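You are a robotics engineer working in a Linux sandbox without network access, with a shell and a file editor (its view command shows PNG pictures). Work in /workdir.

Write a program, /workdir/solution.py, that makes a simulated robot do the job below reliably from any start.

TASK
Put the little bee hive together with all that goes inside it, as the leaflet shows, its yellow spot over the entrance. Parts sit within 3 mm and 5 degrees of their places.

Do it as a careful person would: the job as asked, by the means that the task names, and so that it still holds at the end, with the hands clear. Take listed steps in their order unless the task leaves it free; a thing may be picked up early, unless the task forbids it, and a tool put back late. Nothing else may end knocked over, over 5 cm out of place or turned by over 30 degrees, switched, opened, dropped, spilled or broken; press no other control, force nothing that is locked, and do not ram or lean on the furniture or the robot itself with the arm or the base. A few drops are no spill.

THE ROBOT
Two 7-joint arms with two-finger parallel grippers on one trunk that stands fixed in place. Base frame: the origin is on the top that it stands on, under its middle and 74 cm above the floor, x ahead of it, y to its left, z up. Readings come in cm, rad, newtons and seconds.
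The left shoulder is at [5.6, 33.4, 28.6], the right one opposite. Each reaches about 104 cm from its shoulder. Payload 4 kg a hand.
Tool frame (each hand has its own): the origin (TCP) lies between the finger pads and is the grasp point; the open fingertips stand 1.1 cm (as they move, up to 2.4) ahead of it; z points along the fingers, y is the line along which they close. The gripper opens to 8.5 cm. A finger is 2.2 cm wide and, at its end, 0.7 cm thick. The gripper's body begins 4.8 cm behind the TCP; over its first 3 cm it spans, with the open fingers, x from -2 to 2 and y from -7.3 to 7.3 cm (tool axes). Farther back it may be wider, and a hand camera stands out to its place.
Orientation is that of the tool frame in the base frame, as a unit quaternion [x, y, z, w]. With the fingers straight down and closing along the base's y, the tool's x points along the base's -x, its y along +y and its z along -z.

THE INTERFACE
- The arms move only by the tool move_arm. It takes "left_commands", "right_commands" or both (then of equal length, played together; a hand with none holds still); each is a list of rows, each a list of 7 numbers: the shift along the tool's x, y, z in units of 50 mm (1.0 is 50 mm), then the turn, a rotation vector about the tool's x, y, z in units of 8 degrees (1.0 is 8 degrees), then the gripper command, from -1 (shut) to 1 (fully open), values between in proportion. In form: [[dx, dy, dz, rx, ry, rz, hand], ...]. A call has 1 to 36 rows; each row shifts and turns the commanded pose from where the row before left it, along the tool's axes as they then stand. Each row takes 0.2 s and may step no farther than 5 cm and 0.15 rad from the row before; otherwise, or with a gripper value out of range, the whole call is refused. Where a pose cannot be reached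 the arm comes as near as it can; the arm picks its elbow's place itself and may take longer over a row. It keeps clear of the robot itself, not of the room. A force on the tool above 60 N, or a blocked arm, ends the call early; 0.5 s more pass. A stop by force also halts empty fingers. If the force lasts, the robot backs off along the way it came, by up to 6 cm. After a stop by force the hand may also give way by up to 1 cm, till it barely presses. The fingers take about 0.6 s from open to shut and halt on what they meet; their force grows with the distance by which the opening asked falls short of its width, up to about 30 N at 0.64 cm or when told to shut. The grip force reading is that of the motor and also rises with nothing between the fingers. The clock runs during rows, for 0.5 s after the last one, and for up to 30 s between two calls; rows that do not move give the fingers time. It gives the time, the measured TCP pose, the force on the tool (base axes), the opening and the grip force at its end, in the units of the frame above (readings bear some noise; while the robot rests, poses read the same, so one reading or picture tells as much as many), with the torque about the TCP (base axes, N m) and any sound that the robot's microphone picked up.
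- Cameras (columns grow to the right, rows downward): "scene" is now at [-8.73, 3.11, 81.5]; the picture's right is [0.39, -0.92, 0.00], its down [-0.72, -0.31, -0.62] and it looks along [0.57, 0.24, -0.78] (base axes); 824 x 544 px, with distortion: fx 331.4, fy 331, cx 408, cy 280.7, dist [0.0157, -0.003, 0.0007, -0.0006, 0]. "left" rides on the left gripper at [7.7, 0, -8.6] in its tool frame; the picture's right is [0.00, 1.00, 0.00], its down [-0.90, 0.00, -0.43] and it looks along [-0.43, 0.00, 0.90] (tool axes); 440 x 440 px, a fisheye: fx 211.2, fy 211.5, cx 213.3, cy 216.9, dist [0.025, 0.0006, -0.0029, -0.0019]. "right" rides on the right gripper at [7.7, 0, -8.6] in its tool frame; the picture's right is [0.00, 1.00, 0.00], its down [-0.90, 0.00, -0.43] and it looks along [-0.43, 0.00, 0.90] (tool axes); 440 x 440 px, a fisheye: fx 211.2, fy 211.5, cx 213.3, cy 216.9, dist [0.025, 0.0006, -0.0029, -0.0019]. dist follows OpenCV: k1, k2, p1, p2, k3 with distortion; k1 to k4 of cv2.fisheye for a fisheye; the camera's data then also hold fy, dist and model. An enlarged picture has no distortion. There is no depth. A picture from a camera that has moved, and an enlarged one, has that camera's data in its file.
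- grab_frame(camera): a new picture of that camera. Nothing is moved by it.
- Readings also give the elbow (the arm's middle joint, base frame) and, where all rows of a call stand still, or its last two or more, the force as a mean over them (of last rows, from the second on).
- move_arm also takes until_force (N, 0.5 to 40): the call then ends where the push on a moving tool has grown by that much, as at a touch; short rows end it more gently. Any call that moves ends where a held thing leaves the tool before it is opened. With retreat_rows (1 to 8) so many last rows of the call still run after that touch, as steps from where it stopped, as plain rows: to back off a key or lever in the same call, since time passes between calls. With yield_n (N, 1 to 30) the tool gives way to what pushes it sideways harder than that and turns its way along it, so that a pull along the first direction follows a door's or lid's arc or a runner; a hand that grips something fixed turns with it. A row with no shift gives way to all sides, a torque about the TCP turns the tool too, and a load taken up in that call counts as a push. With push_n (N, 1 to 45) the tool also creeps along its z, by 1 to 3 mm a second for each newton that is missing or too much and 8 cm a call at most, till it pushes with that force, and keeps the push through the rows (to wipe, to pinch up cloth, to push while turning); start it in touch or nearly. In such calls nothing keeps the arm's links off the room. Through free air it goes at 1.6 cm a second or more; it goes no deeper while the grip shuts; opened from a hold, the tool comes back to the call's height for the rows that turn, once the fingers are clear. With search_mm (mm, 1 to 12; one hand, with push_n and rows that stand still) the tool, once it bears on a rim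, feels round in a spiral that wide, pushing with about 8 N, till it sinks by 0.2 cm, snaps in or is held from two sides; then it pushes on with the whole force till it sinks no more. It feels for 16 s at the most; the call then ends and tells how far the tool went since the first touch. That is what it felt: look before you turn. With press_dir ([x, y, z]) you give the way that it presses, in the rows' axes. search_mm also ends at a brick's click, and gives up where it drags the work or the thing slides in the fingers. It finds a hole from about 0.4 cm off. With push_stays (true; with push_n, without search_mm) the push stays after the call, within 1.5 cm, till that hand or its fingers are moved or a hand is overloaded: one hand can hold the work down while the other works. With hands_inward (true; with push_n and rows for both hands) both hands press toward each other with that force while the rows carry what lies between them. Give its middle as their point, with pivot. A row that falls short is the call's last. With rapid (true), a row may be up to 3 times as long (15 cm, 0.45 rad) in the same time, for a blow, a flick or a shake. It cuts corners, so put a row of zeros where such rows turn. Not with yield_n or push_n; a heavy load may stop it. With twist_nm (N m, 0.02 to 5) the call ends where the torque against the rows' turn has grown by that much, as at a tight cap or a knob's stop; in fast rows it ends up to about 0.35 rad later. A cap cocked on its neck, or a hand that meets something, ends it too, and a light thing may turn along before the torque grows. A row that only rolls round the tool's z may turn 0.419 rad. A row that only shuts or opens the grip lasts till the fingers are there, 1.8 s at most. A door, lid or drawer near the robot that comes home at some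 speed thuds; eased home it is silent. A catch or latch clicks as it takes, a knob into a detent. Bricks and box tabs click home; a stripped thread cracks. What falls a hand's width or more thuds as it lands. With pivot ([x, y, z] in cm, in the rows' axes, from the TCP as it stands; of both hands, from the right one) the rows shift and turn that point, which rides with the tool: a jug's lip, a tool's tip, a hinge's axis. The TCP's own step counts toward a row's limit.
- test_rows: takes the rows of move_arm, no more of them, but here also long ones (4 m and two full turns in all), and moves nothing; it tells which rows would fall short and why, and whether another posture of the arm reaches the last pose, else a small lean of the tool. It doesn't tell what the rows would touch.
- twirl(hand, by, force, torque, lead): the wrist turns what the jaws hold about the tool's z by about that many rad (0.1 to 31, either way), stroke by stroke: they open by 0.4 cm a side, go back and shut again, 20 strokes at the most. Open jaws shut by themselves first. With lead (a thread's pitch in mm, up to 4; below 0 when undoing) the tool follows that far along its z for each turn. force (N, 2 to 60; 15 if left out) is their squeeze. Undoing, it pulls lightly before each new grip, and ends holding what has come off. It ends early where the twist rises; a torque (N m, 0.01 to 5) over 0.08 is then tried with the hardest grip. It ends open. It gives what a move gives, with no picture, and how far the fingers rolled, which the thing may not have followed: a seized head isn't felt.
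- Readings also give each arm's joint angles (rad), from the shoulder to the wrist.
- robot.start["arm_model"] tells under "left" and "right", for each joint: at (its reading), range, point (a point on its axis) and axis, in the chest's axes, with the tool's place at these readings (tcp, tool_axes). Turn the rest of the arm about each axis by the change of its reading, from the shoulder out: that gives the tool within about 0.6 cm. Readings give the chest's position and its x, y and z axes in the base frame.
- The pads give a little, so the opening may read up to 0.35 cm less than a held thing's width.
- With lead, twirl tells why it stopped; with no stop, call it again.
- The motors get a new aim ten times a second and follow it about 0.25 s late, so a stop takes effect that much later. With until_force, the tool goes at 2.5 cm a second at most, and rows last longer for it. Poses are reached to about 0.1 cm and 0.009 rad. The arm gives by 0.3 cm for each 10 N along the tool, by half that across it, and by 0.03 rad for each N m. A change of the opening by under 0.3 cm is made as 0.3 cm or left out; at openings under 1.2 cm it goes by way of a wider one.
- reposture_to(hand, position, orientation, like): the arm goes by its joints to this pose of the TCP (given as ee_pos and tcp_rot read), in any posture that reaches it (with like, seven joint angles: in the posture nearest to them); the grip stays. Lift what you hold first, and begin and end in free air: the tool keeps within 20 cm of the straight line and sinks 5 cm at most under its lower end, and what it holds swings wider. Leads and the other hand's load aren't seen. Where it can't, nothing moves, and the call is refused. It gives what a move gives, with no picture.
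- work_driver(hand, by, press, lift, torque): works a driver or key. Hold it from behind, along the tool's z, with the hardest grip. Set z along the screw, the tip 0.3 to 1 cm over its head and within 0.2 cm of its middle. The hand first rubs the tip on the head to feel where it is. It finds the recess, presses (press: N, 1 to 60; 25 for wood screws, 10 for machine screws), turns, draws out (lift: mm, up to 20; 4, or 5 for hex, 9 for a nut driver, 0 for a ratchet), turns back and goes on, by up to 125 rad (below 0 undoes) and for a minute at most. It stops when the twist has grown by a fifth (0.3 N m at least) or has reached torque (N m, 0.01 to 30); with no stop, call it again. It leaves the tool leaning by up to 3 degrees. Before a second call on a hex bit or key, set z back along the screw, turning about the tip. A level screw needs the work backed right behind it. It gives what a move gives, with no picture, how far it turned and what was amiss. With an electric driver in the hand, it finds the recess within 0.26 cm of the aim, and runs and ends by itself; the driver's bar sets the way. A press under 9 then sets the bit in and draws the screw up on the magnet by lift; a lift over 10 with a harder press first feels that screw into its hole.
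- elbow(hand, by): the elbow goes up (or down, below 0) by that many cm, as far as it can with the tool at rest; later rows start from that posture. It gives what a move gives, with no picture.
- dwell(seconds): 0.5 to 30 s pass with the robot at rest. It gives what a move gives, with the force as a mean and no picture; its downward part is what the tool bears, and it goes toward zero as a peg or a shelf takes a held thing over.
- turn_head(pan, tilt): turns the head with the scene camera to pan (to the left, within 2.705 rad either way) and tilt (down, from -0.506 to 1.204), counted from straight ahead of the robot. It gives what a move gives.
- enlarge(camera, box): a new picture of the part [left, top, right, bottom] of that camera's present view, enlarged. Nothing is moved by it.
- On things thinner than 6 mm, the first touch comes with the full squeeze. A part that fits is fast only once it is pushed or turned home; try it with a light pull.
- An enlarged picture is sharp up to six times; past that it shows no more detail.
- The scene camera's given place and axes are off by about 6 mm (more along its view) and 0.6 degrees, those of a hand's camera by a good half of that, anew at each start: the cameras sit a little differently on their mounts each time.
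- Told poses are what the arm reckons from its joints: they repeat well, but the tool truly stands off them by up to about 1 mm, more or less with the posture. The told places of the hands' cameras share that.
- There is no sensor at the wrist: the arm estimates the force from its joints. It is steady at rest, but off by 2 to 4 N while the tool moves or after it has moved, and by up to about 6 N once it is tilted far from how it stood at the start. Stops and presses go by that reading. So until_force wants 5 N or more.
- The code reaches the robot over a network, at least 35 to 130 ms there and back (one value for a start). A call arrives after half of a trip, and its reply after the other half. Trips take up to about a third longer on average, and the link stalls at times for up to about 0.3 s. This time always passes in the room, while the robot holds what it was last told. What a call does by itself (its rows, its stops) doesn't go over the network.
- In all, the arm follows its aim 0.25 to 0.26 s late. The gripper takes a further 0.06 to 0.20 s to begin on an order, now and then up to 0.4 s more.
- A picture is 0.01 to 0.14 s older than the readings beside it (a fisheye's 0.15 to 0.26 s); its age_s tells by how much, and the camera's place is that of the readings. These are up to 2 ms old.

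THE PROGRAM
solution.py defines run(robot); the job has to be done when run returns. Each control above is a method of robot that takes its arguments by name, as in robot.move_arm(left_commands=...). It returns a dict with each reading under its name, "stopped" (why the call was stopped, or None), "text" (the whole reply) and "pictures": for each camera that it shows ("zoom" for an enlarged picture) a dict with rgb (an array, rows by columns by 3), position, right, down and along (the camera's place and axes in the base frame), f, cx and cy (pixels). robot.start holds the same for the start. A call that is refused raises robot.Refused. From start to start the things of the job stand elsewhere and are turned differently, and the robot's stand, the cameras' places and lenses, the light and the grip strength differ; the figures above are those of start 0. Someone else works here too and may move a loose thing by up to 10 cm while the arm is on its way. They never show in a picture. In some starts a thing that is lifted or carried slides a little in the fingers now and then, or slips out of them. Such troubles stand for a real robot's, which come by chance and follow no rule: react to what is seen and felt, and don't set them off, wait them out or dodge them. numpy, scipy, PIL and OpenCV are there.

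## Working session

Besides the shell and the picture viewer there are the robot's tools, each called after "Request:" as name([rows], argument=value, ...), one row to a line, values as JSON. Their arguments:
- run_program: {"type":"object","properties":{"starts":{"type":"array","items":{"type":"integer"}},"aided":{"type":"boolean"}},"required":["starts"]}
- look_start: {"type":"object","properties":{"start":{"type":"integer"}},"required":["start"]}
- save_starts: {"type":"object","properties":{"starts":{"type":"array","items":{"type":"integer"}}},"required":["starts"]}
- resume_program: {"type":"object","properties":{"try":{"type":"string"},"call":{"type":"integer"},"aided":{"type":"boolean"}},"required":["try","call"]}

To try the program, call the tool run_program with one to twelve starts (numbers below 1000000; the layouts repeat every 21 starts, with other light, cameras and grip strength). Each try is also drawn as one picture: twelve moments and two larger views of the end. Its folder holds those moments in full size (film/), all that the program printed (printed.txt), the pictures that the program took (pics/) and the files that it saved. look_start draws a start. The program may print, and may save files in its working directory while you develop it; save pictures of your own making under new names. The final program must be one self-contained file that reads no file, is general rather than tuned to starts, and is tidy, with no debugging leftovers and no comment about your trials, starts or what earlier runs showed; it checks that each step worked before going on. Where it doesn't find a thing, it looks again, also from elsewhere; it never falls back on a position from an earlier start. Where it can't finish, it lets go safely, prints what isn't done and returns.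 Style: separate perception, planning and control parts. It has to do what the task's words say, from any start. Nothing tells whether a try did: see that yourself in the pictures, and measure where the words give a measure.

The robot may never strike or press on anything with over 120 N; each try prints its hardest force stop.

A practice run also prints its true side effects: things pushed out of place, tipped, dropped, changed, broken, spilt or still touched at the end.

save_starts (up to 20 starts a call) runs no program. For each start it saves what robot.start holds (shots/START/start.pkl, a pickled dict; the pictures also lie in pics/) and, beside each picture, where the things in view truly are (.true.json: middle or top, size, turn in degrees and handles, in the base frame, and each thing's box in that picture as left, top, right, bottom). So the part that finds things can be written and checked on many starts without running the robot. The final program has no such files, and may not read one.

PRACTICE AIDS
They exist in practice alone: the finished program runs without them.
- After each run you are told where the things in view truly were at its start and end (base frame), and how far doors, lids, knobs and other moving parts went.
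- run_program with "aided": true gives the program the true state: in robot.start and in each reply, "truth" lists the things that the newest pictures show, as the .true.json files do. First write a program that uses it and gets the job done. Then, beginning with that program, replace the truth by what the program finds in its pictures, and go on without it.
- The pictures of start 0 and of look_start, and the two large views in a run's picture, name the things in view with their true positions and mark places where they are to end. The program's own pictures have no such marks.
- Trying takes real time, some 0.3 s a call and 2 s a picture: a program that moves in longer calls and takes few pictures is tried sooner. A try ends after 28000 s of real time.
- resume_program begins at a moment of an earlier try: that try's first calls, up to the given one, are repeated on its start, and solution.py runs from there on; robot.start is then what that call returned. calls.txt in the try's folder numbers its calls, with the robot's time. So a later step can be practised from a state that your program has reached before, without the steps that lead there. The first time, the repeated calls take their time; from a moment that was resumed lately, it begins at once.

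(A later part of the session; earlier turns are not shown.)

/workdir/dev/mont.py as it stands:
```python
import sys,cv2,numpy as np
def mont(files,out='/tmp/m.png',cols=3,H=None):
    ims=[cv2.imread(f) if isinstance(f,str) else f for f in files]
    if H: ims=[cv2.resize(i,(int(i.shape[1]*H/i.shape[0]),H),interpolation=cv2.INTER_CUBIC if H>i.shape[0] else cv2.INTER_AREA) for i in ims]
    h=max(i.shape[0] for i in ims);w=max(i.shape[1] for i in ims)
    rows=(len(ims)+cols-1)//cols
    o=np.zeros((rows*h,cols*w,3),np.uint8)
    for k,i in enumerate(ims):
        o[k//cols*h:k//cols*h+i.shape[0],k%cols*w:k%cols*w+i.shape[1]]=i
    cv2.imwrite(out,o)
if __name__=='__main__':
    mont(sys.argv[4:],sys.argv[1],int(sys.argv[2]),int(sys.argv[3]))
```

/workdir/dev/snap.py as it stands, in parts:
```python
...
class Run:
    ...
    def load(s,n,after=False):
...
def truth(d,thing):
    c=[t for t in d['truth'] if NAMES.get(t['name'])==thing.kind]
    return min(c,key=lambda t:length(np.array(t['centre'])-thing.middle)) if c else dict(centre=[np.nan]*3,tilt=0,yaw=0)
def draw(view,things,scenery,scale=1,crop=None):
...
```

Request:
run_program(starts=[0,1,2,3], aided=true)

```text
start 0: the program ran to its end; ended at 930 s after 378 calls; force stops 0; side effects: none; picture: runs/013_start0/film.png
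truly, at the start (base frame, cm): entrance block middle [74.5, 8.5, 1.6], turned 90.0 degrees; hive body middle [54.5, -14.0, 5.9], turned 90.0 degrees; wax frame middle [71.5, -26.0, 6.0], turned 90.0 degrees; wax frame middle [71.5, -21.0, 6.0], turned 90.0 degrees; wax frame middle [71.5, -16.0, 6.0], turned 90.0 degrees; wax frame middle [71.5, -11.0, 6.0], turned 90.0 degrees; queen excluder middle [71.5, -6.0, 7.0], turned 90.0 degrees; frame feeder middle [72.0, 29.0, 4.7], turned 90.0 degrees; fondant block middle [73.0, 0.5, 4.3], turned 90.0 degrees; crown board middle [72.0, 45.0, 2.8], turned 90.0 degrees; queen cell plug middle [74.5, 17.0, 3.0], turned 90.0 degrees; feed hole cork middle [74.5, 22.2, 2.0], turned 90.0 degrees; hive roof middle [55.0, 42.0, 4.5], turned 90.0 degrees; hive leaflet middle [34.7, 21.7, 13.3], turned 90.0 degrees; hive floor middle [58.2, 13.0, 2.7], turned 90.0 degrees; hive board middle [63.0, 13.0, 1.8], turned 90.0 degrees
truly, at the end (base frame, cm): hive body middle [57.0, 13.0, 8.5], turned 90.0 degrees; wax frame middle [57.0, 6.2, 9.4], turned 90.0 degrees; wax frame middle [57.0, 8.9, 9.4], turned 90.0 degrees; wax frame middle [57.0, 11.6, 9.4], turned 90.0 degrees; wax frame middle [57.0, 14.3, 9.4], turned 90.0 degrees; queen excluder middle [56.9, 16.1, 8.2], turned 90.0 degrees; frame feeder middle [57.0, 19.0, 10.7], turned 91.0 degrees; fondant block middle [73.0, 0.5, 4.3], turned 90.0 degrees; crown board middle [72.0, 45.0, 2.8], turned 90.0 degrees; queen cell plug middle [74.5, 17.0, 3.0], turned 90.0 degrees; feed hole cork middle [74.5, 22.2, 2.0], turned 90.0 degrees; hive roof middle [55.0, 42.0, 4.5], turned 90.0 degrees; hive leaflet middle [34.7, 21.7, 13.3], turned 90.0 degrees; hive floor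 middle [58.2, 13.0, 2.7], turned 90.0 degrees; hive board middle [63.0, 13.0, 1.8], turned 90.0 degrees
Stopped: the fondant could not be brought to its seat. Not in place: fondant, crown, cork, plug, roof.
t 930 pics 203 cpu 416
410 Setback plan no hand can take the part as it lies
428 found fondant [41.46 14.17  5.87] [ 23.3 -23.5 -88. ] [-31.54  13.67   1.57]
428 Setback plan no hand can take the part as it lies
527 found fondant [41.54 14.35  5.64] [ 22.3 -22.9 -88. ] [-31.46  13.85   1.34]
527 Setback plan no hand can take the part as it lies
625 found fondant [41.56 14.36  5.62] [ 22.7 -23.  -88.1] [-31.44  13.86   1.32]
625 Setback plan no hand can take the part as it lies
662 found fondant [41.4  16.76  5.76] [ 22.6 -23.  -88. ] [-31.6   16.26   1.46]
662 Setback plan no hand can take the part as it lies
755 found fondant [41.77 16.71  5.51] [-29.4 -29.3  86.2] [-31.23  16.21   1.21]
755 Setback plan no hand can take the part as it lies
812 found fondant [45.14 35.12  4.3 ] [-0.  -0.  90.2] [-27.86  34.62  -0.  ]
812 Setback plan no hand can take the part as it lies
909 found fondant [54.61 54.    4.14] [   0.8   -0.5 -179.2] [-18.39  53.5   -0.16]

start 1: the program ran to its end; ended at 670 s after 318 calls; force stops 0; side effects: none; picture: runs/013_start1/film.png
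truly, at the start (base frame, cm): entrance block middle [74.5, 8.5, 1.6], turned 90.0 degrees; hive body middle [54.5, -14.0, 5.9], turned 90.0 degrees; wax frame middle [71.5, -26.0, 6.0], turned 90.0 degrees; wax frame middle [71.5, -21.0, 6.0], turned 90.0 degrees; wax frame middle [71.5, -16.0, 6.0], turned 90.0 degrees; wax frame middle [71.5, -11.0, 6.0], turned 90.0 degrees; queen excluder middle [71.5, -6.0, 7.0], turned 90.0 degrees; frame feeder middle [72.0, 29.0, 4.7], turned 90.0 degrees; fondant block middle [73.0, 0.5, 4.3], turned 90.0 degrees; crown board middle [72.0, 45.0, 2.8], turned 90.0 degrees; queen cell plug middle [74.5, 17.0, 3.0], turned 90.0 degrees; feed hole cork middle [74.5, 22.2, 2.0], turned 90.0 degrees; hive roof middle [55.0, 42.0, 4.5], turned 90.0 degrees; hive leaflet middle [35.5, 22.3, 13.3], turned 91.0 degrees; hive floor middle [58.3, 13.0, 2.7], turned 90.0 degrees; hive board middle [63.0, 13.0, 1.8], turned 90.0 degrees
truly, at the end (base frame, cm): hive body middle [57.0, 12.9, 8.5], turned 89.0 degrees; wax frame middle [57.1, 6.1, 9.4], turned 89.0 degrees; wax frame middle [57.1, 8.8, 9.4], turned 89.0 degrees; wax frame middle [57.1, 11.6, 9.4], turned 89.0 degrees; wax frame middle [57.1, 14.3, 9.4], turned 90.0 degrees; queen excluder middle [57.1, 16.0, 8.2], turned 89.0 degrees; frame feeder middle [57.1, 19.0, 10.7], turned 89.0 degrees; fondant block middle [73.0, 0.5, 4.3], turned 90.0 degrees; crown board middle [72.0, 45.0, 2.8], turned 90.0 degrees; queen cell plug middle [74.5, 17.0, 3.0], turned 90.0 degrees; feed hole cork middle [74.5, 22.2, 2.0], turned 90.0 degrees; hive roof middle [55.0, 42.0, 4.5], turned 90.0 degrees; hive leaflet middle [35.5, 22.3, 13.3], turned 91.0 degrees; hive floor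 middle [58.3, 13.0, 2.7], turned 90.0 degrees; hive board middle [63.0, 13.0, 1.8], turned 90.0 degrees
Stopped: the fondant could not be brought to its seat. Not in place: fondant, crown, cork, plug, roof.
t 670 pics 167 cpu 274
420 Setback plan no hand can take the part as it lies
439 found fondant [42.6  37.88  3.53] [-12.9 -11.7  90.2] [-30.4   37.38  -0.77]
439 Setback plan no hand can take the part as it lies
475 found fondant [42.32 37.2   4.01] [-0.8 -1.5 90.4] [-30.68  36.7   -0.29]
475 Setback plan no hand can take the part as it lies
514 found fondant [42.75 37.79  3.48] [  8.7  -7.3 -89.3] [-30.25  37.29  -0.82]
514 Setback plan no hand can take the part as it lies
545 found fondant [42.78 37.83  3.18] [  9.2  -9.2 -88.9] [-30.22  37.33  -1.12]
545 Setback plan no hand can take the part as it lies
582 found fondant [42.79 38.09  3.15] [  9.9  -7.6 -89.2] [-30.21  37.59  -1.15]
582 Setback plan no hand can take the part as it lies
618 found fondant [42.72 37.78  3.39] [ 10.5 -10.5 -88.8] [-30.28  37.28  -0.91]
618 Setback plan no hand can take the part as it lies
648 found fondant [42.6  37.82  3.51] [ 12.2 -12.  -88.7] [-30.4   37.32  -0.79]

start 2: the program ran to its end; ended at 801 s after 454 calls; force stops 0; side effects: none; picture: runs/013_start2/film.png
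truly, at the start (base frame, cm): entrance block middle [69.5, 13.5, 1.6], turned 90.0 degrees; hive body middle [49.5, -9.0, 5.9], turned 90.0 degrees; wax frame middle [66.5, -21.0, 6.0], turned 90.0 degrees; wax frame middle [66.5, -16.0, 6.0], turned 90.0 degrees; wax frame middle [66.5, -11.0, 6.0], turned 90.0 degrees; wax frame middle [66.5, -6.0, 6.0], turned 90.0 degrees; queen excluder middle [66.5, -1.0, 7.0], turned 90.0 degrees; frame feeder middle [67.0, 34.0, 4.7], turned 90.0 degrees; fondant block middle [68.0, 5.5, 4.3], turned 90.0 degrees; crown board middle [67.0, 50.0, 2.8], turned 90.0 degrees; queen cell plug middle [69.5, 22.0, 3.0], turned 90.0 degrees; feed hole cork middle [69.5, 27.2, 2.0], turned 90.0 degrees; hive roof middle [50.0, 47.0, 4.5], turned 90.0 degrees; hive leaflet middle [28.2, 25.1, 13.3], turned 93.0 degrees; hive floor middle [53.3, 18.0, 2.7], turned 90.0 degrees; hive board middle [58.0, 18.0, 1.8], turned 90.0 degrees
truly, at the end (base frame, cm): hive body middle [52.0, 18.0, 8.5], turned 90.0 degrees; wax frame middle [52.0, 16.6, 9.4], turned 90.0 degrees; fondant block middle [52.1, 23.8, 10.7], turned 90.0 degrees; crown board middle [52.2, 18.0, 15.4], turned 91.0 degrees; queen cell plug middle [61.0, 17.9, 3.2], turned 86.0 degrees; feed hole cork middle [52.2, 22.9, 15.7], turned 91.0 degrees; hive roof middle [50.0, 47.0, 4.5], turned 90.0 degrees; hive leaflet middle [28.2, 25.1, 13.3], turned 93.0 degrees; hive floor middle [53.3, 18.0, 2.7], turned 90.0 degrees; hive board middle [58.0, 18.0, 1.8], turned 90.0 degrees
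Stopped: the plug could not be brought to its seat. Not in place: plug, roof.
t 801 pics 230 cpu 272
597 Setback insert the part does not go in
617 found plug [69.64 21.85  3.06] [-0.6 -0.1 -0. ] rr [-0.96 -0.15 -1.04]
649 heard: thud
649 Setback go the part slipped out
663 found plug [60.16 18.3   3.87] [  -0.5 -173.1   -7.9] rr [-0.84  0.4   0.67]
663 Setback plan no hand can take the part as it lies
694 found plug [60.05 17.73  4.58] [  -0.5 -173.9  -10. ] rr [-0.95 -0.17  1.38]
694 Setback plan no hand can take the part as it lies
719 found plug [59.78 18.    4.39] [  0.1 178.7  -9.2] rr [-1.22  0.1   1.19]
719 Setback plan no hand can take the part as it lies
751 found plug [60.07 17.67  4.43] [  -0.8 -172.9  -13.9] rr [-0.93 -0.23  1.23]
751 Setback plan no hand can take the part as it lies
782 found plug [60.03 17.71  4.63] [  -0.5 -173.8  -10.6] rr [-0.97 -0.19  1.43]
782 Setback plan no hand can take the part as it lies

start 3: the program ran to its end; ended at 1037 s after 619 calls; force stops 0; side effects: none; picture: runs/013_start3/film.png
truly, at the start (base frame, cm): entrance block middle [69.5, 13.5, 1.6], turned 90.0 degrees; hive body middle [49.5, -9.0, 5.9], turned 90.0 degrees; wax frame middle [66.5, -21.0, 6.0], turned 90.0 degrees; wax frame middle [66.5, -16.0, 6.0], turned 90.0 degrees; wax frame middle [66.5, -11.0, 6.0], turned 90.0 degrees; wax frame middle [66.5, -6.0, 6.0], turned 90.0 degrees; queen excluder middle [66.5, -1.0, 7.0], turned 90.0 degrees; frame feeder middle [67.0, 34.0, 4.7], turned 90.0 degrees; fondant block middle [68.0, 5.5, 4.3], turned 90.0 degrees; crown board middle [67.0, 50.0, 2.8], turned 90.0 degrees; queen cell plug middle [69.5, 22.0, 3.0], turned 90.0 degrees; feed hole cork middle [69.5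, 27.2, 2.0], turned 90.0 degrees; hive roof middle [50.0, 47.0, 4.5], turned 90.0 degrees; hive leaflet middle [28.0, 21.8, 13.3], turned 86.0 degrees; hive floor middle [53.3, 18.0, 2.7], turned 90.0 degrees; hive board middle [58.0, 18.0, 1.8], turned 90.0 degrees
truly, at the end (base frame, cm): hive body middle [51.7, 18.0, 8.5], turned 90.0 degrees; wax frame middle [51.8, 16.6, 9.4], turned 89.0 degrees; fondant block middle [52.1, 24.0, 10.7], turned 90.0 degrees; crown board middle [51.7, 17.8, 15.4], turned 89.0 degrees; queen cell plug middle [51.6, 15.0, 14.7], turned 124.0 degrees; feed hole cork middle [51.9, 22.8, 15.7], turned 100.0 degrees; hive roof middle [50.0, 47.0, 4.5], turned 90.0 degrees; hive leaflet middle [28.0, 21.8, 13.3], turned 86.0 degrees; hive floor middle [52.9, 17.9, 2.7], turned 90.0 degrees; hive board middle [58.0, 18.0, 1.8], turned 90.0 degrees
Stopped: the plug could not be brought to its seat. Not in place: plug, roof.
t 1037 pics 306 cpu 308
580 Setback insert the part does not go in
586 SHORT go left [-0.46  0.01 -0.67] 0.83
600 found plug [69.44 21.86  3.04] [-1.5 -0.1 -0. ] rr [ 0.04 -0.04  0.04]
619 SHORT go left [-0.51 -0.12 -0.14] 0.97
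633 SHORT go left [0.52 0.1  0.67] 0.88
641 Setback lower the part sits badly in the fingers
648 SHORT go left [-0.38  0.03 -0.62] 0.81
658 SHORT go left [0.56 0.05 0.05] 0.96
665 SHORT go left [ 0.05 -0.04 -0.07] 0.70
665 found plug [69.35 21.84  3.1 ] [-0.6  2.9  0. ] rr [-0.05 -0.06  0.1 ]
681 SHORT go left [-0.65 -0.07 -0.01] 0.91
695 SHORT go left [0.47 0.05 0.6 ] 0.82
748 Setback lower the part sits badly in the fingers
754 SHORT go left [-0.46 -0.04 -0.59] 0.83
```

```bash
cd /workdir; cut -c1-230 runs/013_start0/log.txt | sed -n '1,60p'; grep -n "=====" runs/013_start0/log.txt
```

```text
  21.7   #0 discover 4 cpu 3.9
  43.6   #1 discover 4 cpu 0.0
  43.6   #2 discover 16 cpu 56.3
  43.6   body [ 54.39 -14.01   5.9 ] [ 0.   0.  -0.1] true [54.5, -14.0, 5.9] y90.0 t0 err [-0.11 -0.01  0.  ]
  43.6   feeder [72.01 29.01  4.65] [ 0.  -0.   0.1] true [72.0, 29.0, 4.7] y90.0 t0 err [ 0.01  0.01 -0.05]
  43.6   floor [58.21 13.04  2.66] [ 0.   0.  -0.1] true [58.2, 13.0, 2.7] y90.0 t0 err [ 0.01  0.04 -0.04]
  43.6   roof [55.07 42.09  4.5 ] [-0.   0.  -0.1] true [55.0, 42.0, 4.5] y90.0 t0 err [ 0.07  0.09 -0.  ]
  43.6   board [62.94 13.01  0.45] [ 0.  -0.  -0.1] -
  43.6   rack [71.75 -4.96  2.22] [ 0. -0. -0.] -
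  43.6   fondant [43.37 16.    4.3 ] [  0.  -0. -90.] true [73.0, 0.5, 4.3] y90.0 t0 err [-29.63  15.5   -0.  ]
  43.6   frame [ 71.37 -16.03   5.95] [-0.  -0.  -0.3] true [71.5, -16.0, 6.0] y90.0 t0 err [-0.13 -0.03 -0.05]
  43.6   frame [ 71.36 -21.02   5.95] [-0.   0.  -0.1] true [71.5, -21.0, 6.0] y90.0 t0 err [-0.14 -0.02 -0.05]
  43.6   frame [ 71.39 -26.03   5.95] [ -0.   0. 180.] true [71.5, -26.0, 6.0] y90.0 t0 err [-0.11 -0.03 -0.05]
  43.6   frame [ 71.42 -11.03   5.95] [ 0.  0. -0.] true [71.5, -11.0, 6.0] y90.0 t0 err [-0.08 -0.03 -0.05]
  43.6   excluder [71.4  -6.    6.95] [ 0.  -0.   0.2] true [71.5, -6.0, 7.0] y90.0 t0 err [-0.1  -0.   -0.05]
  43.6   crown [72.06 45.01  2.75] [ 0.  -0.  -0.2] true [72.0, 45.0, 2.8] y90.0 t0 err [ 0.06  0.01 -0.05]
  43.6   block [74.45  8.48  1.6 ] [   0.   -0. -180.] true [74.5, 8.5, 1.6] y90.0 t0 err [-0.05 -0.02 -0.  ]
  43.6   plug [74.43 17.02  3.  ] [ -0.   -0.  157.7] true [74.5, 17.0, 3.0] y90.0 t0 err [-0.07  0.02  0.  ]
  43.6   cork [74.46 22.2   1.95] [ 0.  -0.  29.7] true [74.5, 22.2, 2.0] y90.0 t0 err [-0.04  0.   -0.05]
  43.6 ===== block
  43.6  plan left [-15.  -0.  90.] [-15.   0.  90.] w 1.2 open 3.2
  43.6  > pick
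  90.3   #3 refresh cpu 0.1 [0.88 0.92 0.85 0.69 0.76 0.8  0.5  0.9  0.9  0.84 0.89 0.83 0.93 0.63 0.78 0.84]
  90.3   #4 confirm True block [74.58  8.46  1.6 ] [ -0.    0.  179.6] moved [ 0.13 -0.01 -0.  ] ev 0.95 [0.94, 0.95]  true [74.5, 8.5, 1.6] y90.0 t0 err [ 0.08 -0.04 -0.  ] cpu 0.7
  94.9    feel True [-0.02 -0.07  0.01] F [ 0.3 -0.2  0.2]
  94.9   #5 confirm True block [74.57  8.44  1.6 ] [ -0.    0.  179.6] moved [-0.01 -0.02 -0.  ] ev 0.92 [0.95, 0.86]  true [74.5, 8.5, 1.6] y90.0 t0 err [ 0.07 -0.06 -0.  ] cpu 0.7
  96.9  grasped 1.21 29.8 F [ 0.2 -0.1  0.1]
  96.9  > carry
  98.3    feel True [0.   0.06 0.05] F [-0.6 -0.3 -1.8]
 101.0   #6 measure True block [62.78  8.62  6.76] [ -0.6   0.3 179.3] moved [0.01 0.04 0.07] ev 0.81 [0.87, 0.73, 0.87] hive 0.81 true [62.7, 8.7, 6.7] y90.0 t0 err [ 0.08 -0.08  0.06] cpu 0.9
 101.0    held miss [ 0.05 -0.14  3.96] tilt 0.4 turn 0.6 true [-0.04  0.16  3.87]
 104.0    feel True [-0.1   0.06 -0.06] F [-0.2 -2.   0. ]
 104.0   #7 measure True block [62.76  8.53  4.94] [ -0.8   0.1 179.6] moved [ 0.02 -0.01 -0.01] ev 0.81 [0.88, 0.74, 0.83] hive 0.81 true [62.7, 8.6, 4.9] y90.0 t0 err [ 0.06 -0.07  0.04] cpu 1.0
 104.0    held miss [ 0.07 -0.04  2.14] tilt 0.5 turn 0.2 true [-0.04  0.06  2.07]
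 108.1    settle [-0.03 -0.01  0.06] 0.004
 108.1  align True
 111.7    feel True [-0.02 -0.04  0.16] F [-0.5 -1.4  4.2]
 111.7   #8 measure True block [62.8   8.47  2.82] [ -0.8   0.8 179.4] moved [-0.02  0.03 -0.04] ev 0.79 [0.83, 0.77, 0.81] hive 0.81 true [62.8, 8.5, 2.8] y90.0 t1 err [-0.   -0.03  0.02] cpu 0.9
 111.7    held miss [0.03 0.03 0.02] tilt 0.7 turn 0.5 true [-0.04 -0.04 -0.03]
 111.7  lower True
 111.7  > let_go
 115.5   #9 measure True block [62.83  8.48  2.8 ] [ -3.1   0.8 179.6] moved [-0.   -0.02 -0.  ] ev 0.87 [0.96, 0.82, 0.86] hive 0.79 true [62.8, 8.5, 2.8] y90.0 t0 err [ 0.03 -0.02 -0.  ] cpu 1.0
 115.5  inspect [ 0.01  0.01 -0.  ] tilt 2.1 turn 0.2 true [-0.04 -0.04 -0.03]
 115.5 ===== body
 115.5  plan right [ 0.  0. 90.] [ 0.  0. 90.] w 1.2 open 3.2
 115.5  > pick
 130.3   #10 refresh cpu 0.1 [0.83 0.91 0.72 0.9  0.77 0.7  0.5  0.81 0.76 0.71 0.76 0.83 0.95 0.76 0.82 0.84]
 130.3   #11 confirm True body [ 54.39 -14.03   5.9 ] [-0. -0.  0.] moved [-0.   -0.02  0.  ] ev 0.85 [0.81, 0.89]  true [54.5, -14.0, 5.9] y90.0 t0 err [-0.11 -0.03  0.  ] cpu 0.7
 136.3    feel True [ 0.01 -0.02 -0.05] F [-0.5 -1.8  1.5]
 136.3   #12 confirm True body [ 54.4  -14.04   5.9 ] [-0.  -0.  -0.1] moved [ 0.01 -0.01  0.  ] ev 0.82 [0.82, 0.81]  true [54.5, -14.0, 5.9] y90.0 t0 err [-0.1  -0.04  0.  ] cpu 0.7
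 138.3  grasped 1.21 30.2 F [ 2.2 -1.8  1. ]
 138.3  > carry
 139.8    feel True [-0.08  0.04 -0.07] F [-0.8 -1.9 -2.8]
 144.4   #13 measure True body [57.01 12.98 12.09] [ 0.3 -0.1 -0.1] moved [-0.1   0.03  0.03] ev 0.84 [0.84, 0.81, 0.88] hive 0.70 true [57.1, 13.0, 12.0] y90.0 t0 err [-0.09 -0.02  0.09] cpu 1.2
 144.4    held miss [ 0.05 -0.03  3.59] tilt 0.3 turn 0.0 true [ 0.04 -0.    3.46]
 147.6    feel True [-0.01 -0.04 -0.08] F [ 0.9 -1.2 -1.3]
 147.6   #14 measure True body [56.92 12.91 10.15] [-0.3  0.2 -0.7] moved [-0.02  0.01  0.01] ev 0.84 [0.84, 0.81, 0.87] hive 0.59 true [57.0, 12.9, 10.1] y90.0 t0 err [-0.08  0.01  0.05] cpu 1.1
 147.6    held miss [-0.02 -0.1   1.65] tilt 0.4 turn 0.5 true [-0.06 -0.1   1.56]
 151.9    settle [ 0.05 -0.04 -0.05] 0.004
 151.9  align True
20:  43.6 ===== block
44: 115.5 ===== body
68: 159.2 ===== excluder
94: 200.0 ===== frame
122: 238.9 ===== frame
150: 279.0 ===== frame
178: 318.7 ===== frame
209: 363.5 ===== feeder
237: 410.0 ===== fondant
```

```bash
cd /workdir && awk '/===== feeder/{f=1} f' runs/013_start0/log.txt | cut -c1-230 | head -50; cat dev/plan1.py
```

```text
 363.5 ===== feeder
 363.5  plan left [ 0. -0.  0.] [-0. -0.  0.] w 4.2 open 6.2
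 363.5  > pick
 375.4   #53 refresh cpu 0.1 [0.78 0.8  0.65 0.77 0.78 0.86 0.48 0.77 0.78 0.55 0.81 0.37 0.9  0.   0.7  0.86]
 375.4   #54 confirm True feeder [71.98 29.    4.65] [-0.   0.  -0.1] moved [-0.03 -0.02  0.  ] ev 0.89 [0.84, 0.93]  true [72.0, 29.0, 4.7] y90.0 t0 err [-0.02 -0.   -0.05] cpu 0.6
 380.4    feel True [ 0.   -0.03 -0.  ] F [-0.2  1.  -0.6]
 380.4   #55 confirm True feeder [71.98 28.95  4.65] [ 0.  -0.  -0.1] moved [ 0.   -0.05  0.  ] ev 0.86 [0.81, 0.89]  true [72.0, 29.0, 4.7] y90.0 t0 err [-0.02 -0.05 -0.05] cpu 0.7
 382.9  grasped 4.2 29.2 F [-0.3  0.9 -0.3]
 382.9  > carry
 384.2    feel True [0.02 0.02 0.08] F [-0.5 -0.3 -0.8]
 388.8   #56 measure True feeder [56.91 19.   20.36] [ 0.2 -0.  -0.1] moved [-0.04  0.    0.02] ev 0.81 [0.69, 0.83, 0.89] hive 0.77 true [56.9, 19.0, 20.3] y90.0 t0 err [0.01 0.   0.06] cpu 1.7
 388.8    held miss [-0.05  0.03  9.71] tilt 0.2 turn 0.1 true [-0.09 -0.    9.65]
 392.4    feel True [-0.01  0.02 -0.02] F [-0.8 -0.3 -0.1]
 392.4   #57 measure True feeder [56.93 18.99 18.71] [ 0.2 -0.  -0.1] moved [-0.02 -0.01 -0.02] ev 0.84 [0.73, 0.86, 0.91] hive 0.77 true [57.0, 19.0, 18.7] y90.0 t0 err [-0.07 -0.01  0.01] cpu 2.2
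 392.4    held miss [-0.02  0.02  8.06] tilt 0.2 turn 0.1 true [ 0.   -0.    8.05]
 392.4    settle [-0.03  0.01 -0.04] 0.003
 392.4  align True
 397.0    feel True [-0.01  0.01  0.03] F [ 0.1 -1.1 -0.4]
 400.4    feel True [-0.05 -0.03  0.  ] F [ 0.5 -1.2  0.2]
 401.6    feel True [-0.03  0.05  0.05] F [-0.1 -0.3  0.6]
 401.6   #58 measure True feeder [56.96 19.02 12.19] [-0.2  0.1 -0.1] moved [ 0.04  0.02 -0.01] ev 0.78 [0.72, 0.75, 0.85] hive 0.81 true [57.0, 19.0, 12.2] y90.0 t0 err [-0.04  0.02 -0.01] cpu 2.3
 401.6    held miss [-0.03  0.05  1.54] tilt 0.2 turn 0.1 true [ 0.   -0.    1.55]
 407.1    settle [-0.03  0.04  0.  ] 0.004
 407.1  align True
 407.1  lower True
 407.1  > let_go
 410.0   #59 measure True feeder [57.   18.99 10.65] [ 0.1 -0.   0.3] moved [ 0.01  0.02 -0.  ] ev 0.80 [0.73, 0.76, 0.89] hive 0.80 true [57.0, 19.0, 10.7] y91.0 t0 err [ 0.   -0.01 -0.05] cpu 2.4
 410.0  inspect [ 0.    0.05 -0.  ] tilt 0.1 turn 0.3 true [ 0.   -0.    0.05]
 410.0 ===== fondant
 410.0 !! Setback plan no hand can take the part as it lies
 410.0  > back_off
 419.6  > search
 428.2   #60 recover True fondant [41.46 14.17  5.87] [ 23.3 -23.5 -88. ] moved [-1.91 -1.82  1.57] ev 0.50 [0.42, 0.5, 0.67, 0.43]  true [73.0, 0.5, 4.3] y90.0 t0 err [-31.54  13.67   1.57] cpu 15.9
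 428.2 !! found fondant [41.46 14.17  5.87] [ 23.3 -23.5 -88. ] [-31.54  13.67   1.57]
 428.2 !! Setback plan no hand can take the part as it lies
 428.2  > back_off
 447.6  > search
 465.1   #61 recover False fondant [41.46 14.17  5.87] [ 23.3 -23.5 -88. ] moved [0. 0. 0.] ev 0.31 [0.14, 0.31, 0.42, 0.37]  true [73.0, 0.5, 4.3] y90.0 t0 err [-31.54  13.67   1.57] cpu 16.7
 498.4   #62 recover False fondant [41.46 14.17  5.87] [ 23.3 -23.5 -88. ] moved [0. 0. 0.] ev 0.28 [0.13, 0.32, 0.16, 0.19, 0.57, 0.31]  true [73.0, 0.5, 4.3] y90.0 t0 err [-31.54  13.67   1.57] cpu 19.5
 526.7   #63 recover True fondant [41.54 14.35  5.64] [ 22.3 -22.9 -88. ] moved [ 0.07  0.18 -0.23] ev 0.61 [0.77, 0.68, 0.68, 0.47]  true [73.0, 0.5, 4.3] y90.0 t0 err [-31.46  13.85   1.34] cpu 16.2
 526.7 !! found fondant [41.54 14.35  5.64] [ 22.3 -22.9 -88. ] [-31.46  13.85   1.34]
 526.7 !! Setback plan no hand can take the part as it lies
 526.7  > back_off
 546.4  > search
 563.6   #64 recover False fondant [41.54 14.35  5.64] [ 22.3 -22.9 -88. ] moved [0. 0. 0.] ev 0.34 [0.2, 0.39, 0.5, 0.29]  true [73.0, 0.5, 4.3] y90.0 t0 err [-31.46  13.85   1.34] cpu 15.9
 596.0   #65 recover False fondant [41.54 14.35  5.64] [ 22.3 -22.9 -88. ] moved [0. 0. 0.] ev 0.32 [0.22, 0.47, 0.18, 0.21, 0.54, 0.3]  true [73.0, 0.5, 4.3] y90.0 t0 err [-31.46  13.85   1.34] cpu 20.1
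 625.0   #66 recover True fondant [41.56 14.36  5.62] [ 22.7 -23.  -88.1] moved [ 0.02  0.01 -0.01] ev 0.60 [0.78, 0.69, 0.67, 0.47]  true [73.0, 0.5, 4.3] y90.0 t0 err [-31.44  13.86   1.32] cpu 16.2
 625.0 !! found fondant [41.56 14.36  5.62] [ 22.7 -23.  -88.1] [-31.44  13.86   1.32]
 625.0 !! Setback plan no hand can take the part as it lies
 625.0  > back_off
import sys,time,glob
exec(''.join(open(f).read() for f in sorted(glob.glob('/workdir/src/*.py'))))
np.set_printoptions(precision=2,suppress=True,linewidth=170)
OFF=[('board',0,0,0),('rack',0,0,0),('body',-8.5,-27,.9),('floor',-4.75,0,.9),('roof',-8,29,.9),('crown',9,32,.9),('feeder',9,16,.9),('fondant',10,-12.5,.9),('excluder',8.5,-19,.9)]+[('frame',8.5,y,.9) for y in(-24,-29,-34,-39)]+[('block',11.5,-4.5,.9),('plug',11.5,4,1.1),('cork',11.5,9.2,.9)]
def mk(O):
    sc=Scene();sc.things=[Thing(k,pose(np.add(O,(x,y,z)))) for k,x,y,z in OFF];sc.hive=[sc.one('floor')];return sc,Planner(sc)
LR=lambda t:np.degrees(lean_and_roll(t))[[0,1,3]].round()
if __name__=='__main__':
  for O in((63,13,0),(58,13,0),(58,18,0)):
    sc,P=mk(O);hand='left'
    cur={h:P.post(h) for h in HANDS};print(O)
    for st in STEPS:
        t0=time.time();th=P.next_part(st);p=P.plan(st,th);t1=time.time()
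        if p.hand!=hand: route(hand,cur[hand],P.post(hand),lambda t:hand_solids(t,8.5),P.obstacles(),4);cur[hand]=P.post(hand)
        hand=p.hand;oth=hand_solids(cur[other_hand(hand)],8.5)
        w1=route(hand,cur[hand],p.drawn_back(p.grasp),lambda t:hand_solids(t,p.opening),P.obstacles()+oth,4)
        w2=route(hand,shifted(p.grasp,2*Z),p.tool(st.entry+APPROACH),p.load,P.obstacles(th)+oth,2.4,2)
        print(' %-8s %-5s'%(st.kind,hand),p.taker is None,'lean',LR(p.grasp),'->',LR(p.tool()),'at',p.grip.tool[:3,3].round(1),'open %.2f drop %.1f'%(p.opening,P.drop(p)),'z',[round(w[2,3]) for w in w1],[round(w[2,3]) for w in w2],'wr %.0f'%max(length(wrist_of(w)-shoulder(hand)) for w in w1+w2),'t %.1f %.1f'%(t1-t0,time.time()-t1),end=' ')
        th.pose=p.seat();print('OVERLAP' if overlaps(th,sc.things) else '');sc.hive.append(th);cur[hand]=p.drawn_back(p.tool())
```

View /workdir/runs/013_start3/film.png

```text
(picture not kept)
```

```bash
cd /workdir && awk '/===== crown/{f=1} f' runs/013_start2/log.txt | cut -c1-210 | head -150
```

```text
 440.5 ===== crown
 440.5  plan left [  0.   0. -90.] [  0.  -0. -90.] w 0.6 open 2.6
 440.5  > pick
 449.9   #68 refresh cpu 0.1 [0.79 0.46 0.76 0.81 0.97 0.85 0.88 0.72 0.76 0.7  0.6  0.53 0.89 9.   0.78 0.89]
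 449.9   #69 confirm True crown [66.94 49.97  2.75] [ 0.  -0.   0.1] moved [-0.01 -0.03  0.  ] ev 0.92 [0.92, 0.92]  true [67.0, 50.0, 2.8] y90.0 t0 err [-0.06 -0.03 -0.05] cpu 0.8
 454.9    feel True [-0.01 -0.01 -0.  ] F [-0.6  1.1  0.2]
 454.9   #70 confirm True crown [66.9  49.98  2.75] [ 0.  -0.   0.2] moved [-0.04  0.    0.  ] ev 0.92 [0.94, 0.9]  true [67.0, 50.0, 2.8] y90.0 t0 err [-0.1  -0.02 -0.05] cpu 0.8
 457.0  grasped 0.6 29.7 F [-0.3  1.5  0.3]
 457.0  > carry
 458.3    feel True [-0.04  0.04  0.02] F [ 0.2  1.3 -1. ]
 464.6   #71 measure True crown [52.   17.72 18.62] [-0.2  0.2  0.5] moved [-0.02 -0.07 -0.06] ev 0.88 [0.92, 0.88, 0.84] hive 0.83 true [52.0, 17.8, 18.6] y90.0 t0 err [-0.   -0.08  0.02] cpu 2.3
 464.6    held miss [ 0.1  -0.23  3.27] tilt 0.3 turn 0.1 true [ 0.11 -0.2   3.25]
 468.8    feel True [ 0.02 -0.08  0.02] F [ 0.2  1.  -0.2]
 468.8   #72 measure True crown [51.93 17.86 17.08] [-0.1 -0.1  0.5] moved [ 0.    0.03 -0.  ] ev 0.89 [0.91, 0.9, 0.85] hive 0.84 true [52.0, 17.9, 17.1] y90.0 t0 err [-0.07 -0.04 -0.02] cpu 2.2
 468.8    held miss [ 0.03 -0.08  1.73] tilt 0.2 turn 0.1 true [ 0.11 -0.1   1.75]
 474.2    settle [ 0.   -0.04  0.04] 0.003
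 474.2  align True
 477.2    feel True [-0.03  0.02  0.08] F [0.5 1.9 2.4]
 477.2   #73 measure True crown [51.9  17.96 15.31] [-0.  -0.2  0.9] moved [ 0.03 -0.04 -0.02] ev 0.88 [0.91, 0.91, 0.83] hive 0.84 true [51.9, 18.1, 15.4] y91.0 t0 err [-0.   -0.14 -0.09] cpu 2.2
 477.2    held miss [-0.01  0.04 -0.04] tilt 0.2 turn 0.3 true [0.01 0.1  0.05]
 477.2  lower True
 477.2  > let_go
 482.8   #74 measure True crown [51.89 17.96 15.3 ] [-0.  -0.1  1. ] moved [-0.02  0.04 -0.05] ev 0.91 [0.91, 0.91, 0.9] hive 0.83 true [51.9, 18.1, 15.4] y91.0 t0 err [-0.01 -0.14 -0.1 ] cpu 2.0
 482.8  inspect [-0.03  0.05 -0.05] tilt 0.1 turn 0.4 true [0.01 0.1  0.05]
 482.8 ===== cork
 482.8  plan left [-0. -0. 29.] [ 0. -0.  1.] w 3.2 open 5.2
 482.8  > pick
 494.3   #75 refresh cpu 0.1 [0.68 9.   0.71 0.86 0.92 0.85 9.   9.   9.   9.   9.   9.   0.79 9.   9.   0.45]
 494.3   #76 confirm True cork [69.46 27.06  1.95] [-0. -0. -0.] moved [-0.09 -0.12  0.  ] ev 0.92 [0.92, 0.0]  true [69.5, 27.2, 2.0] y90.0 t0 err [-0.04 -0.14 -0.05] cpu 0.7
 494.3  plan left [-0. -0. -0.] [ 0. -0.  1.] w 3.2 open 4.6
 494.3  > pick
 499.0   #77 refresh cpu 0.1 [0.68 9.   0.7  0.86 0.92 0.84 9.   9.   9.   9.   9.   9.   0.79 9.   0.45 0.79]
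 499.0   #78 confirm True cork [69.4  27.04  1.95] [-0. -0. -0.] moved [-0.05 -0.01  0.  ] ev 0.94 [0.94, 0.0]  true [69.5, 27.2, 2.0] y90.0 t0 err [-0.1  -0.16 -0.05] cpu 0.6
 503.4    feel True [-0.03  0.01 -0.01] F [ 1.1  2.2 -0.6]
 503.4   #79 confirm True cork [69.38 27.08  1.95] [-0. -0. -0.] moved [-0.02  0.04 -0.  ] ev 0.93 [0.93, 0.0]  true [69.5, 27.2, 2.0] y90.0 t0 err [-0.12 -0.12 -0.05] cpu 0.7
 505.7  grasped 3.2 29.8 F [2.  1.8 0.6]
 505.7  > carry
 507.0    feel True [0.03 0.01 0.08] F [0.9 0.8 0.1]
 512.1   #80 measure True cork [51.85 22.78 18.79] [-0.3  0.4  0.9] moved [ 0.01 -0.11  0.07] ev 0.79 [0.83, 0.85, 0.71] hive 0.91 true [51.9, 22.9, 18.8] y91.0 t1 err [-0.05 -0.12 -0.01] cpu 2.1
 512.1    held miss [ 0.01 -0.18  3.13] tilt 0.6 turn 0.0 true [ 0.09 -0.2   3.1 ]
 516.0    feel True [0.   0.03 0.03] F [ 0.   1.5 -0.1]
 516.0   #81 measure True cork [51.85 22.98 17.17] [ 0.1 -0.2  1.3] moved [ 0.02 -0.02 -0.01] ev 0.83 [0.85, 0.79, 0.83] hive 0.91 true [51.9, 23.1, 17.2] y92.0 t0 err [-0.05 -0.12 -0.03] cpu 2.1
 516.0    held miss [-0.    0.05  1.52] tilt 0.2 turn 0.0 true [0.08 0.   1.5 ]
 521.2    settle [-0.03  0.08 -0.01] 0.007
 521.2  align True
 524.4    feel True [ 0.05 -0.05  0.64] F [-4.3  1.5 11.9]
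 525.4   #82 measure True cork [51.92 22.86 15.66] [ 0.1 -0.4  0.8] moved [-0.   -0.01  0.02] ev 0.86 [0.89, 0.79, 0.85] hive 0.92 true [51.9, 23.0, 15.6] y91.0 t0 err [ 0.02 -0.14  0.06] cpu 2.1
 525.4    held miss [ 0.05 -0.09  0.01] tilt 0.4 turn 0.0 true [ 0.08 -0.1  -0.  ]
 525.4  lower True
 525.4  > let_go
 530.8   #83 measure True cork [51.92 22.85 15.63] [-0.2  0.1  0.9] moved [ 0.05 -0.11 -0.02] ev 0.90 [0.94, 0.85, 0.9] hive 0.93 true [51.9, 23.0, 15.7] y91.0 t0 err [ 0.02 -0.15 -0.07] cpu 2.1
 530.8  inspect [ 0.05 -0.07 -0.02] tilt 0.3 turn 0.0 true [ 0.08 -0.1  -0.  ]
 530.8 ===== plug
 530.8  plan left [  0.   0. -45.] [ 0. -0.  1.] w 2.2 open 4.2
 530.8  > pick
 538.5   #84 refresh cpu 0.1 [0.79 9.   0.73 0.86 0.9  0.84 9.   9.   9.   9.   9.   9.   0.9  9.   0.56 0.88]
 538.5   #85 confirm True plug [69.35 21.93  3.  ] [ 0.  0. -0.] moved [-0.19 -0.05 -0.  ] ev 0.87 [0.87, 0.0]  true [69.5, 22.0, 3.0] y90.0 t0 err [-0.15 -0.07 -0.  ] cpu 0.7
 538.5  plan left [ 0.  0. -0.] [ 0. -0.  1.] w 2.2 open 4.2
 538.5  > pick
 543.9   #86 refresh cpu 0.1 [0.8  9.   0.74 0.86 0.93 0.84 9.   9.   9.   9.   9.   9.   0.9  9.   0.77 0.88]
 543.9   #87 confirm True plug [69.36 21.87  3.  ] [ 0. -0.  0.] moved [ 0.01 -0.06 -0.  ] ev 0.93 [0.93, 0.0]  true [69.5, 22.0, 3.0] y90.0 t0 err [-0.14 -0.13 -0.  ] cpu 0.7
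 548.4    feel True [-0.06  0.08 -0.06] F [-0.4  2.3 -0.1]
 548.4   #88 confirm True plug [69.39 21.87  3.  ] [ 0. -0.  0.] moved [ 0.03 -0.   -0.  ] ev 0.91 [0.91, 0.0]  true [69.5, 22.0, 3.0] y90.0 t0 err [-0.11 -0.13 -0.  ] cpu 0.7
 550.4  grasped 2.21 29.6 F [-0.5  2.3  0. ]
 550.4  > carry
 551.7    feel True [-0.06 -0.01 -0.04] F [-0.6  1.9 -1.9]
 556.8   #89 measure True plug [52.76 15.05 21.64] [-0.7 29.1  0.8] moved [ 0.71 -0.07  1.96] ev 0.58 [0.75, 0.0, 0.63] hive 0.92 true [52.3, 15.1, 19.8] y91.0 t1 err [ 0.46 -0.05  1.84] cpu 2.2
 556.8    held miss [ 0.78 -0.13  6.94] tilt 29.2 turn 0.0 true [ 0.35 -0.25  5.05]
 565.9    stop: stopped in row 30 (left hand): the force on the tool changed by as much as was asked; the  [[-0.3, 1.8, 1.7]]
 567.7    stop: stopped in row 6 (left hand): the force on the tool changed by as much as was asked; the c [[0.5, 1.5, 1.7]]
 568.9    stop: stopped in row 3 (left hand): the force on the tool changed by as much as was asked; the c [[-0.4, 3.0, 1.6]]
 568.9    feel False [ 0.2  -0.07  0.78] F [-0.4  3.   1.6]
 568.9  align False
 570.9    stop: stopped in row 4 (left hand): the force on the tool changed by as much as was asked; the c [[-0.5, 2.1, 1.2]]
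 572.3    stop: stopped in row 3 (left hand): the force on the tool changed by as much as was asked; the c [[0.2, 0.9, 0.5]]
 572.3    feel False [ 0.19 -0.04  0.69] F [0.2 0.9 0.5]
 572.3  align False
 574.5    stop: stopped in row 4 (left hand): the force on the tool changed by as much as was asked; the c [[-0.5, 2.2, 1.7]]
 575.7    stop: stopped in row 2 (left hand): the force on the tool changed by as much as was asked; the c [[0.0, 1.4, 0.0]]
 575.7    feel False [0.13 0.02 0.62] F [0.  1.4 0. ]
 575.7  align False
 577.8    stop: stopped in row 4 (left hand): the force on the tool changed by as much as was asked; the c [[0.5, 2.8, 0.5]]
 578.9    stop: stopped in row 2 (left hand): the force on the tool changed by as much as was asked; the c [[0.9, 1.1, 0.5]]
 578.9    feel False [ 0.18 -0.01  0.59] F [0.9 1.1 0.5]
 578.9  align False
 581.2    stop: stopped in row 4 (left hand): the force on the tool changed by as much as was asked; the c [[-0.5, 2.5, 1.2]]
 582.5    stop: stopped in row 2 (left hand): the force on the tool changed by as much as was asked; the c [[0.5, 2.9, 1.5]]
 582.5    feel False [0.06 0.03 0.43] F [0.5 2.9 1.5]
 582.5  align False
 584.7    stop: stopped in row 3 (left hand): the force on the tool changed by as much as was asked; the c [[-1.1, 1.8, 1.5]]
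 585.5    feel True [0.05 0.07 0.38] F [-1.8  2.7  6.3]
 585.5   #90 measure True plug [51.57 15.13 19.7 ] [  0.  -30.9   0.6] moved [-0.46 -0.03  1.32] ev 0.50 [0.61, 0.28, 0.0] hive 0.89 true [52.7, 15.3, 16.7] y91.0 t43 err [-1.13 -0.17  3.  ] cpu 2.0
 585.5    held miss [-0.77 -0.02  5.01] tilt 30.9 turn 0.0 true [0.54 0.05 1.95]
 595.8    stop: stopped in row 36 (left hand): the force on the tool changed by as much as was asked; the  [[-0.4, 1.0, 1.0]]
 595.8    feel False [0.13 0.03 0.32] F [-0.4  1.   1. ]
 595.8  align False
 596.6 !! Setback insert the part does not go in
 596.6  > put_down
 596.6  > carry
 597.9    feel True [ 0.07 -0.01  0.09] F [0.3 2.9 0. ]
 605.5    feel True [ 0.1  -0.06  0.29] F [-2.   2.7  4.7]
 605.5  > let_go
 609.2  > search
 617.2   #91 recover True plug [69.64 21.85  3.06] [-0.6 -0.1 -0. ] moved [-0.72  0.08 -3.45] ev 0.67 [0.75, 0.67, 0.61, 0.0]  true [70.6, 22.0, 4.1] y93.0 t75 err [-0.96 -0.15 -1.04] cpu 12.4
 617.2 !! found plug [69.64 21.85  3.06] [-0.6 -0.1 -0. ] rr [-0.96 -0.15 -1.04]
 617.2  plan left [-1. -8.  0.] [ 0. -8.  1.] w 2.2 open 4.2
 617.2  > pick
 635.9   #92 refresh cpu 0.1 [0.77 9.   0.6  0.77 0.87 0.79 9.   9.   9.   9.   9.   9.   0.76 9.   0.52 0.68]
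 635.9   #93 confirm True plug [69.67 21.85  3.19] [-0.1  0.1  0. ] moved [ 0.02 -0.    0.13] ev 0.58 [0.61, 0.0, 0.54, 0.0]  true [70.6, 22.0, 4.1] y93.0 t75 err [-0.93 -0.15 -0.91] cpu 1.3
 641.3    feel True [ 0.08 -0.02 -0.  ] F [-0.4  1.6 -0.4]
 641.3   #94 confirm True plug [69.57 21.84  3.21] [-0.2  0.6  0. ] moved [-0.09 -0.    0.02] ev 0.66 [0.66, 0.0]  true [70.6, 22.0, 4.1] y93.0 t75 err [-1.03 -0.16 -0.89] cpu 0.6
 643.5  grasped 2.21 29.5 F [0.2 1.9 0.9]
 643.5  > carry
 644.9    feel True [-0.03  0.02  0.02] F [ 1.5  1.6 -0.6]
 648.7    stop: stopped in row 17 (left hand): the held thing left the tool; the commanded pose is now the [[-0.4, 1.2, 0.5]]
 648.7 !! heard: thud
 648.7 !! Setback go the part slipped out
 648.7  > back_off
 651.0  > search
 662.8   #95 recover True plug [60.16 18.3   3.87] [  -0.5 -173.1   -7.9] moved [  4.12   1.62 -18.33] ev 0.50 [0.57, 0.46, 0.72, 0.0]  true [61.0, 17.9, 3.2] y86.0 t90 err [-0.84  0.4   0.67] cpu 12.3
 662.8 !! found plug [60.16 18.3   3.87] [  -0.5 -173.1   -7.9] rr [-0.84  0.4   0.67]
 662.8 !! Setback plan no hand can take the part as it lies
 662.8  > back_off
 680.2  > search
 694.1   #96 recover True plug [60.05 17.73  4.58] [  -0.5 -173.9  -10. ] moved [-0.11 -0.58  0.71] ev 0.67 [0.0, 0.66, 0.71, 0.0]  true [61.0, 17.9, 3.2] y86.0 t90 err [-0.95 -0.17  1.38] cpu 12.5
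 694.1 !! found plug [60.05 17.73  4.58] [  -0.5 -173.9  -10. ] rr [-0.95 -0.17  1.38]
 694.1 !! Setback plan no hand can take the part as it lies
 694.1  > back_off
 710.8  > search
 719.1   #97 recover True plug [59.78 18.    4.39] [  0.1 178.7  -9.2] moved [-0.27  0.27 -0.19] ev 0.65 [0.7, 0.59, 0.0, 0.0]  true [61.0, 17.9, 3.2] y86.0 t90 err [-1.22  0.1   1.19] cpu 12.6
 719.1 !! found plug [59.78 18.    4.39] [  0.1 178.7  -9.2] rr [-1.22  0.1   1.19]
 719.1 !! Setback plan no hand can take the part as it lies
 719.1  > back_off
 735.2  > search
 750.7   #98 recover True plug [60.07 17.67  4.43] [  -0.8 -172.9  -13.9] moved [ 0.29 -0.32  0.04] ev 0.66 [0.75, 0.61, 0.55, 0.0]  true [61.0, 17.9, 3.2] y86.0 t90 err [-0.93 -0.23  1.23] cpu 13.1
 750.7 !! found plug [60.07 17.67  4.43] [  -0.8 -172.9  -13.9] rr [-0.93 -0.23  1.23]
 750.7 !! Setback plan no hand can take the part as it lies
 750.7  > back_off
 767.8  > search
 781.5   #99 recover True plug [60.03 17.71  4.63] [  -0.5 -173.8  -10.6] moved [-0.03  0.04  0.2 ] ev 0.74 [0.0, 0.76, 0.7, 0.0]  true [61.0, 17.9, 3.2] y86.0 t90 err [-0.97 -0.19  1.43] cpu 13.2
 781.5 !! found plug [60.03 17.71  4.63] [  -0.5 -173.8  -10.6] rr [-0.97 -0.19  1.43]
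 781.5 !! Setback plan no hand can take the part as it lies
 781.5 !! Impasse build_in the plug could not be brought to its seat
```

```bash
cd /workdir && cat > /tmp/s.py <<'E'
exec(open('/workdir/dev/snap.py').read().split("if __name__")[0])
R=Run('013_start2');ims=[]
for n in (89,90,96):
    sc,V,t,d=R.load(n,True)
    print(n,truth(d,t))
    for v in V[:3]:
        ims.append(draw(v,[t],sc.things,2,2.2))
mont(ims,'/tmp/m.png',3,400)
E
python3 /tmp/s.py
```

```text
89 {'name': 'queen cell plug', 'centre': [52.3, 15.1, 19.8], 'size': [2.2, 2.2, 3.8], 'yaw': 91.0, 'tilt': 1, 'foot_top_z': [17.9, 21.7]}
90 {'name': 'queen cell plug', 'centre': [52.7, 15.3, 16.7], 'size': [2.2, 2.2, 3.8], 'yaw': 91.0, 'tilt': 43, 'foot_top_z': [14.5, 18.8]}
96 {'name': 'queen cell plug', 'centre': [61.0, 17.9, 3.2], 'size': [2.2, 2.2, 3.8], 'yaw': 86.0, 'tilt': 90, 'foot_top_z': [1.8, 4.6]}
```

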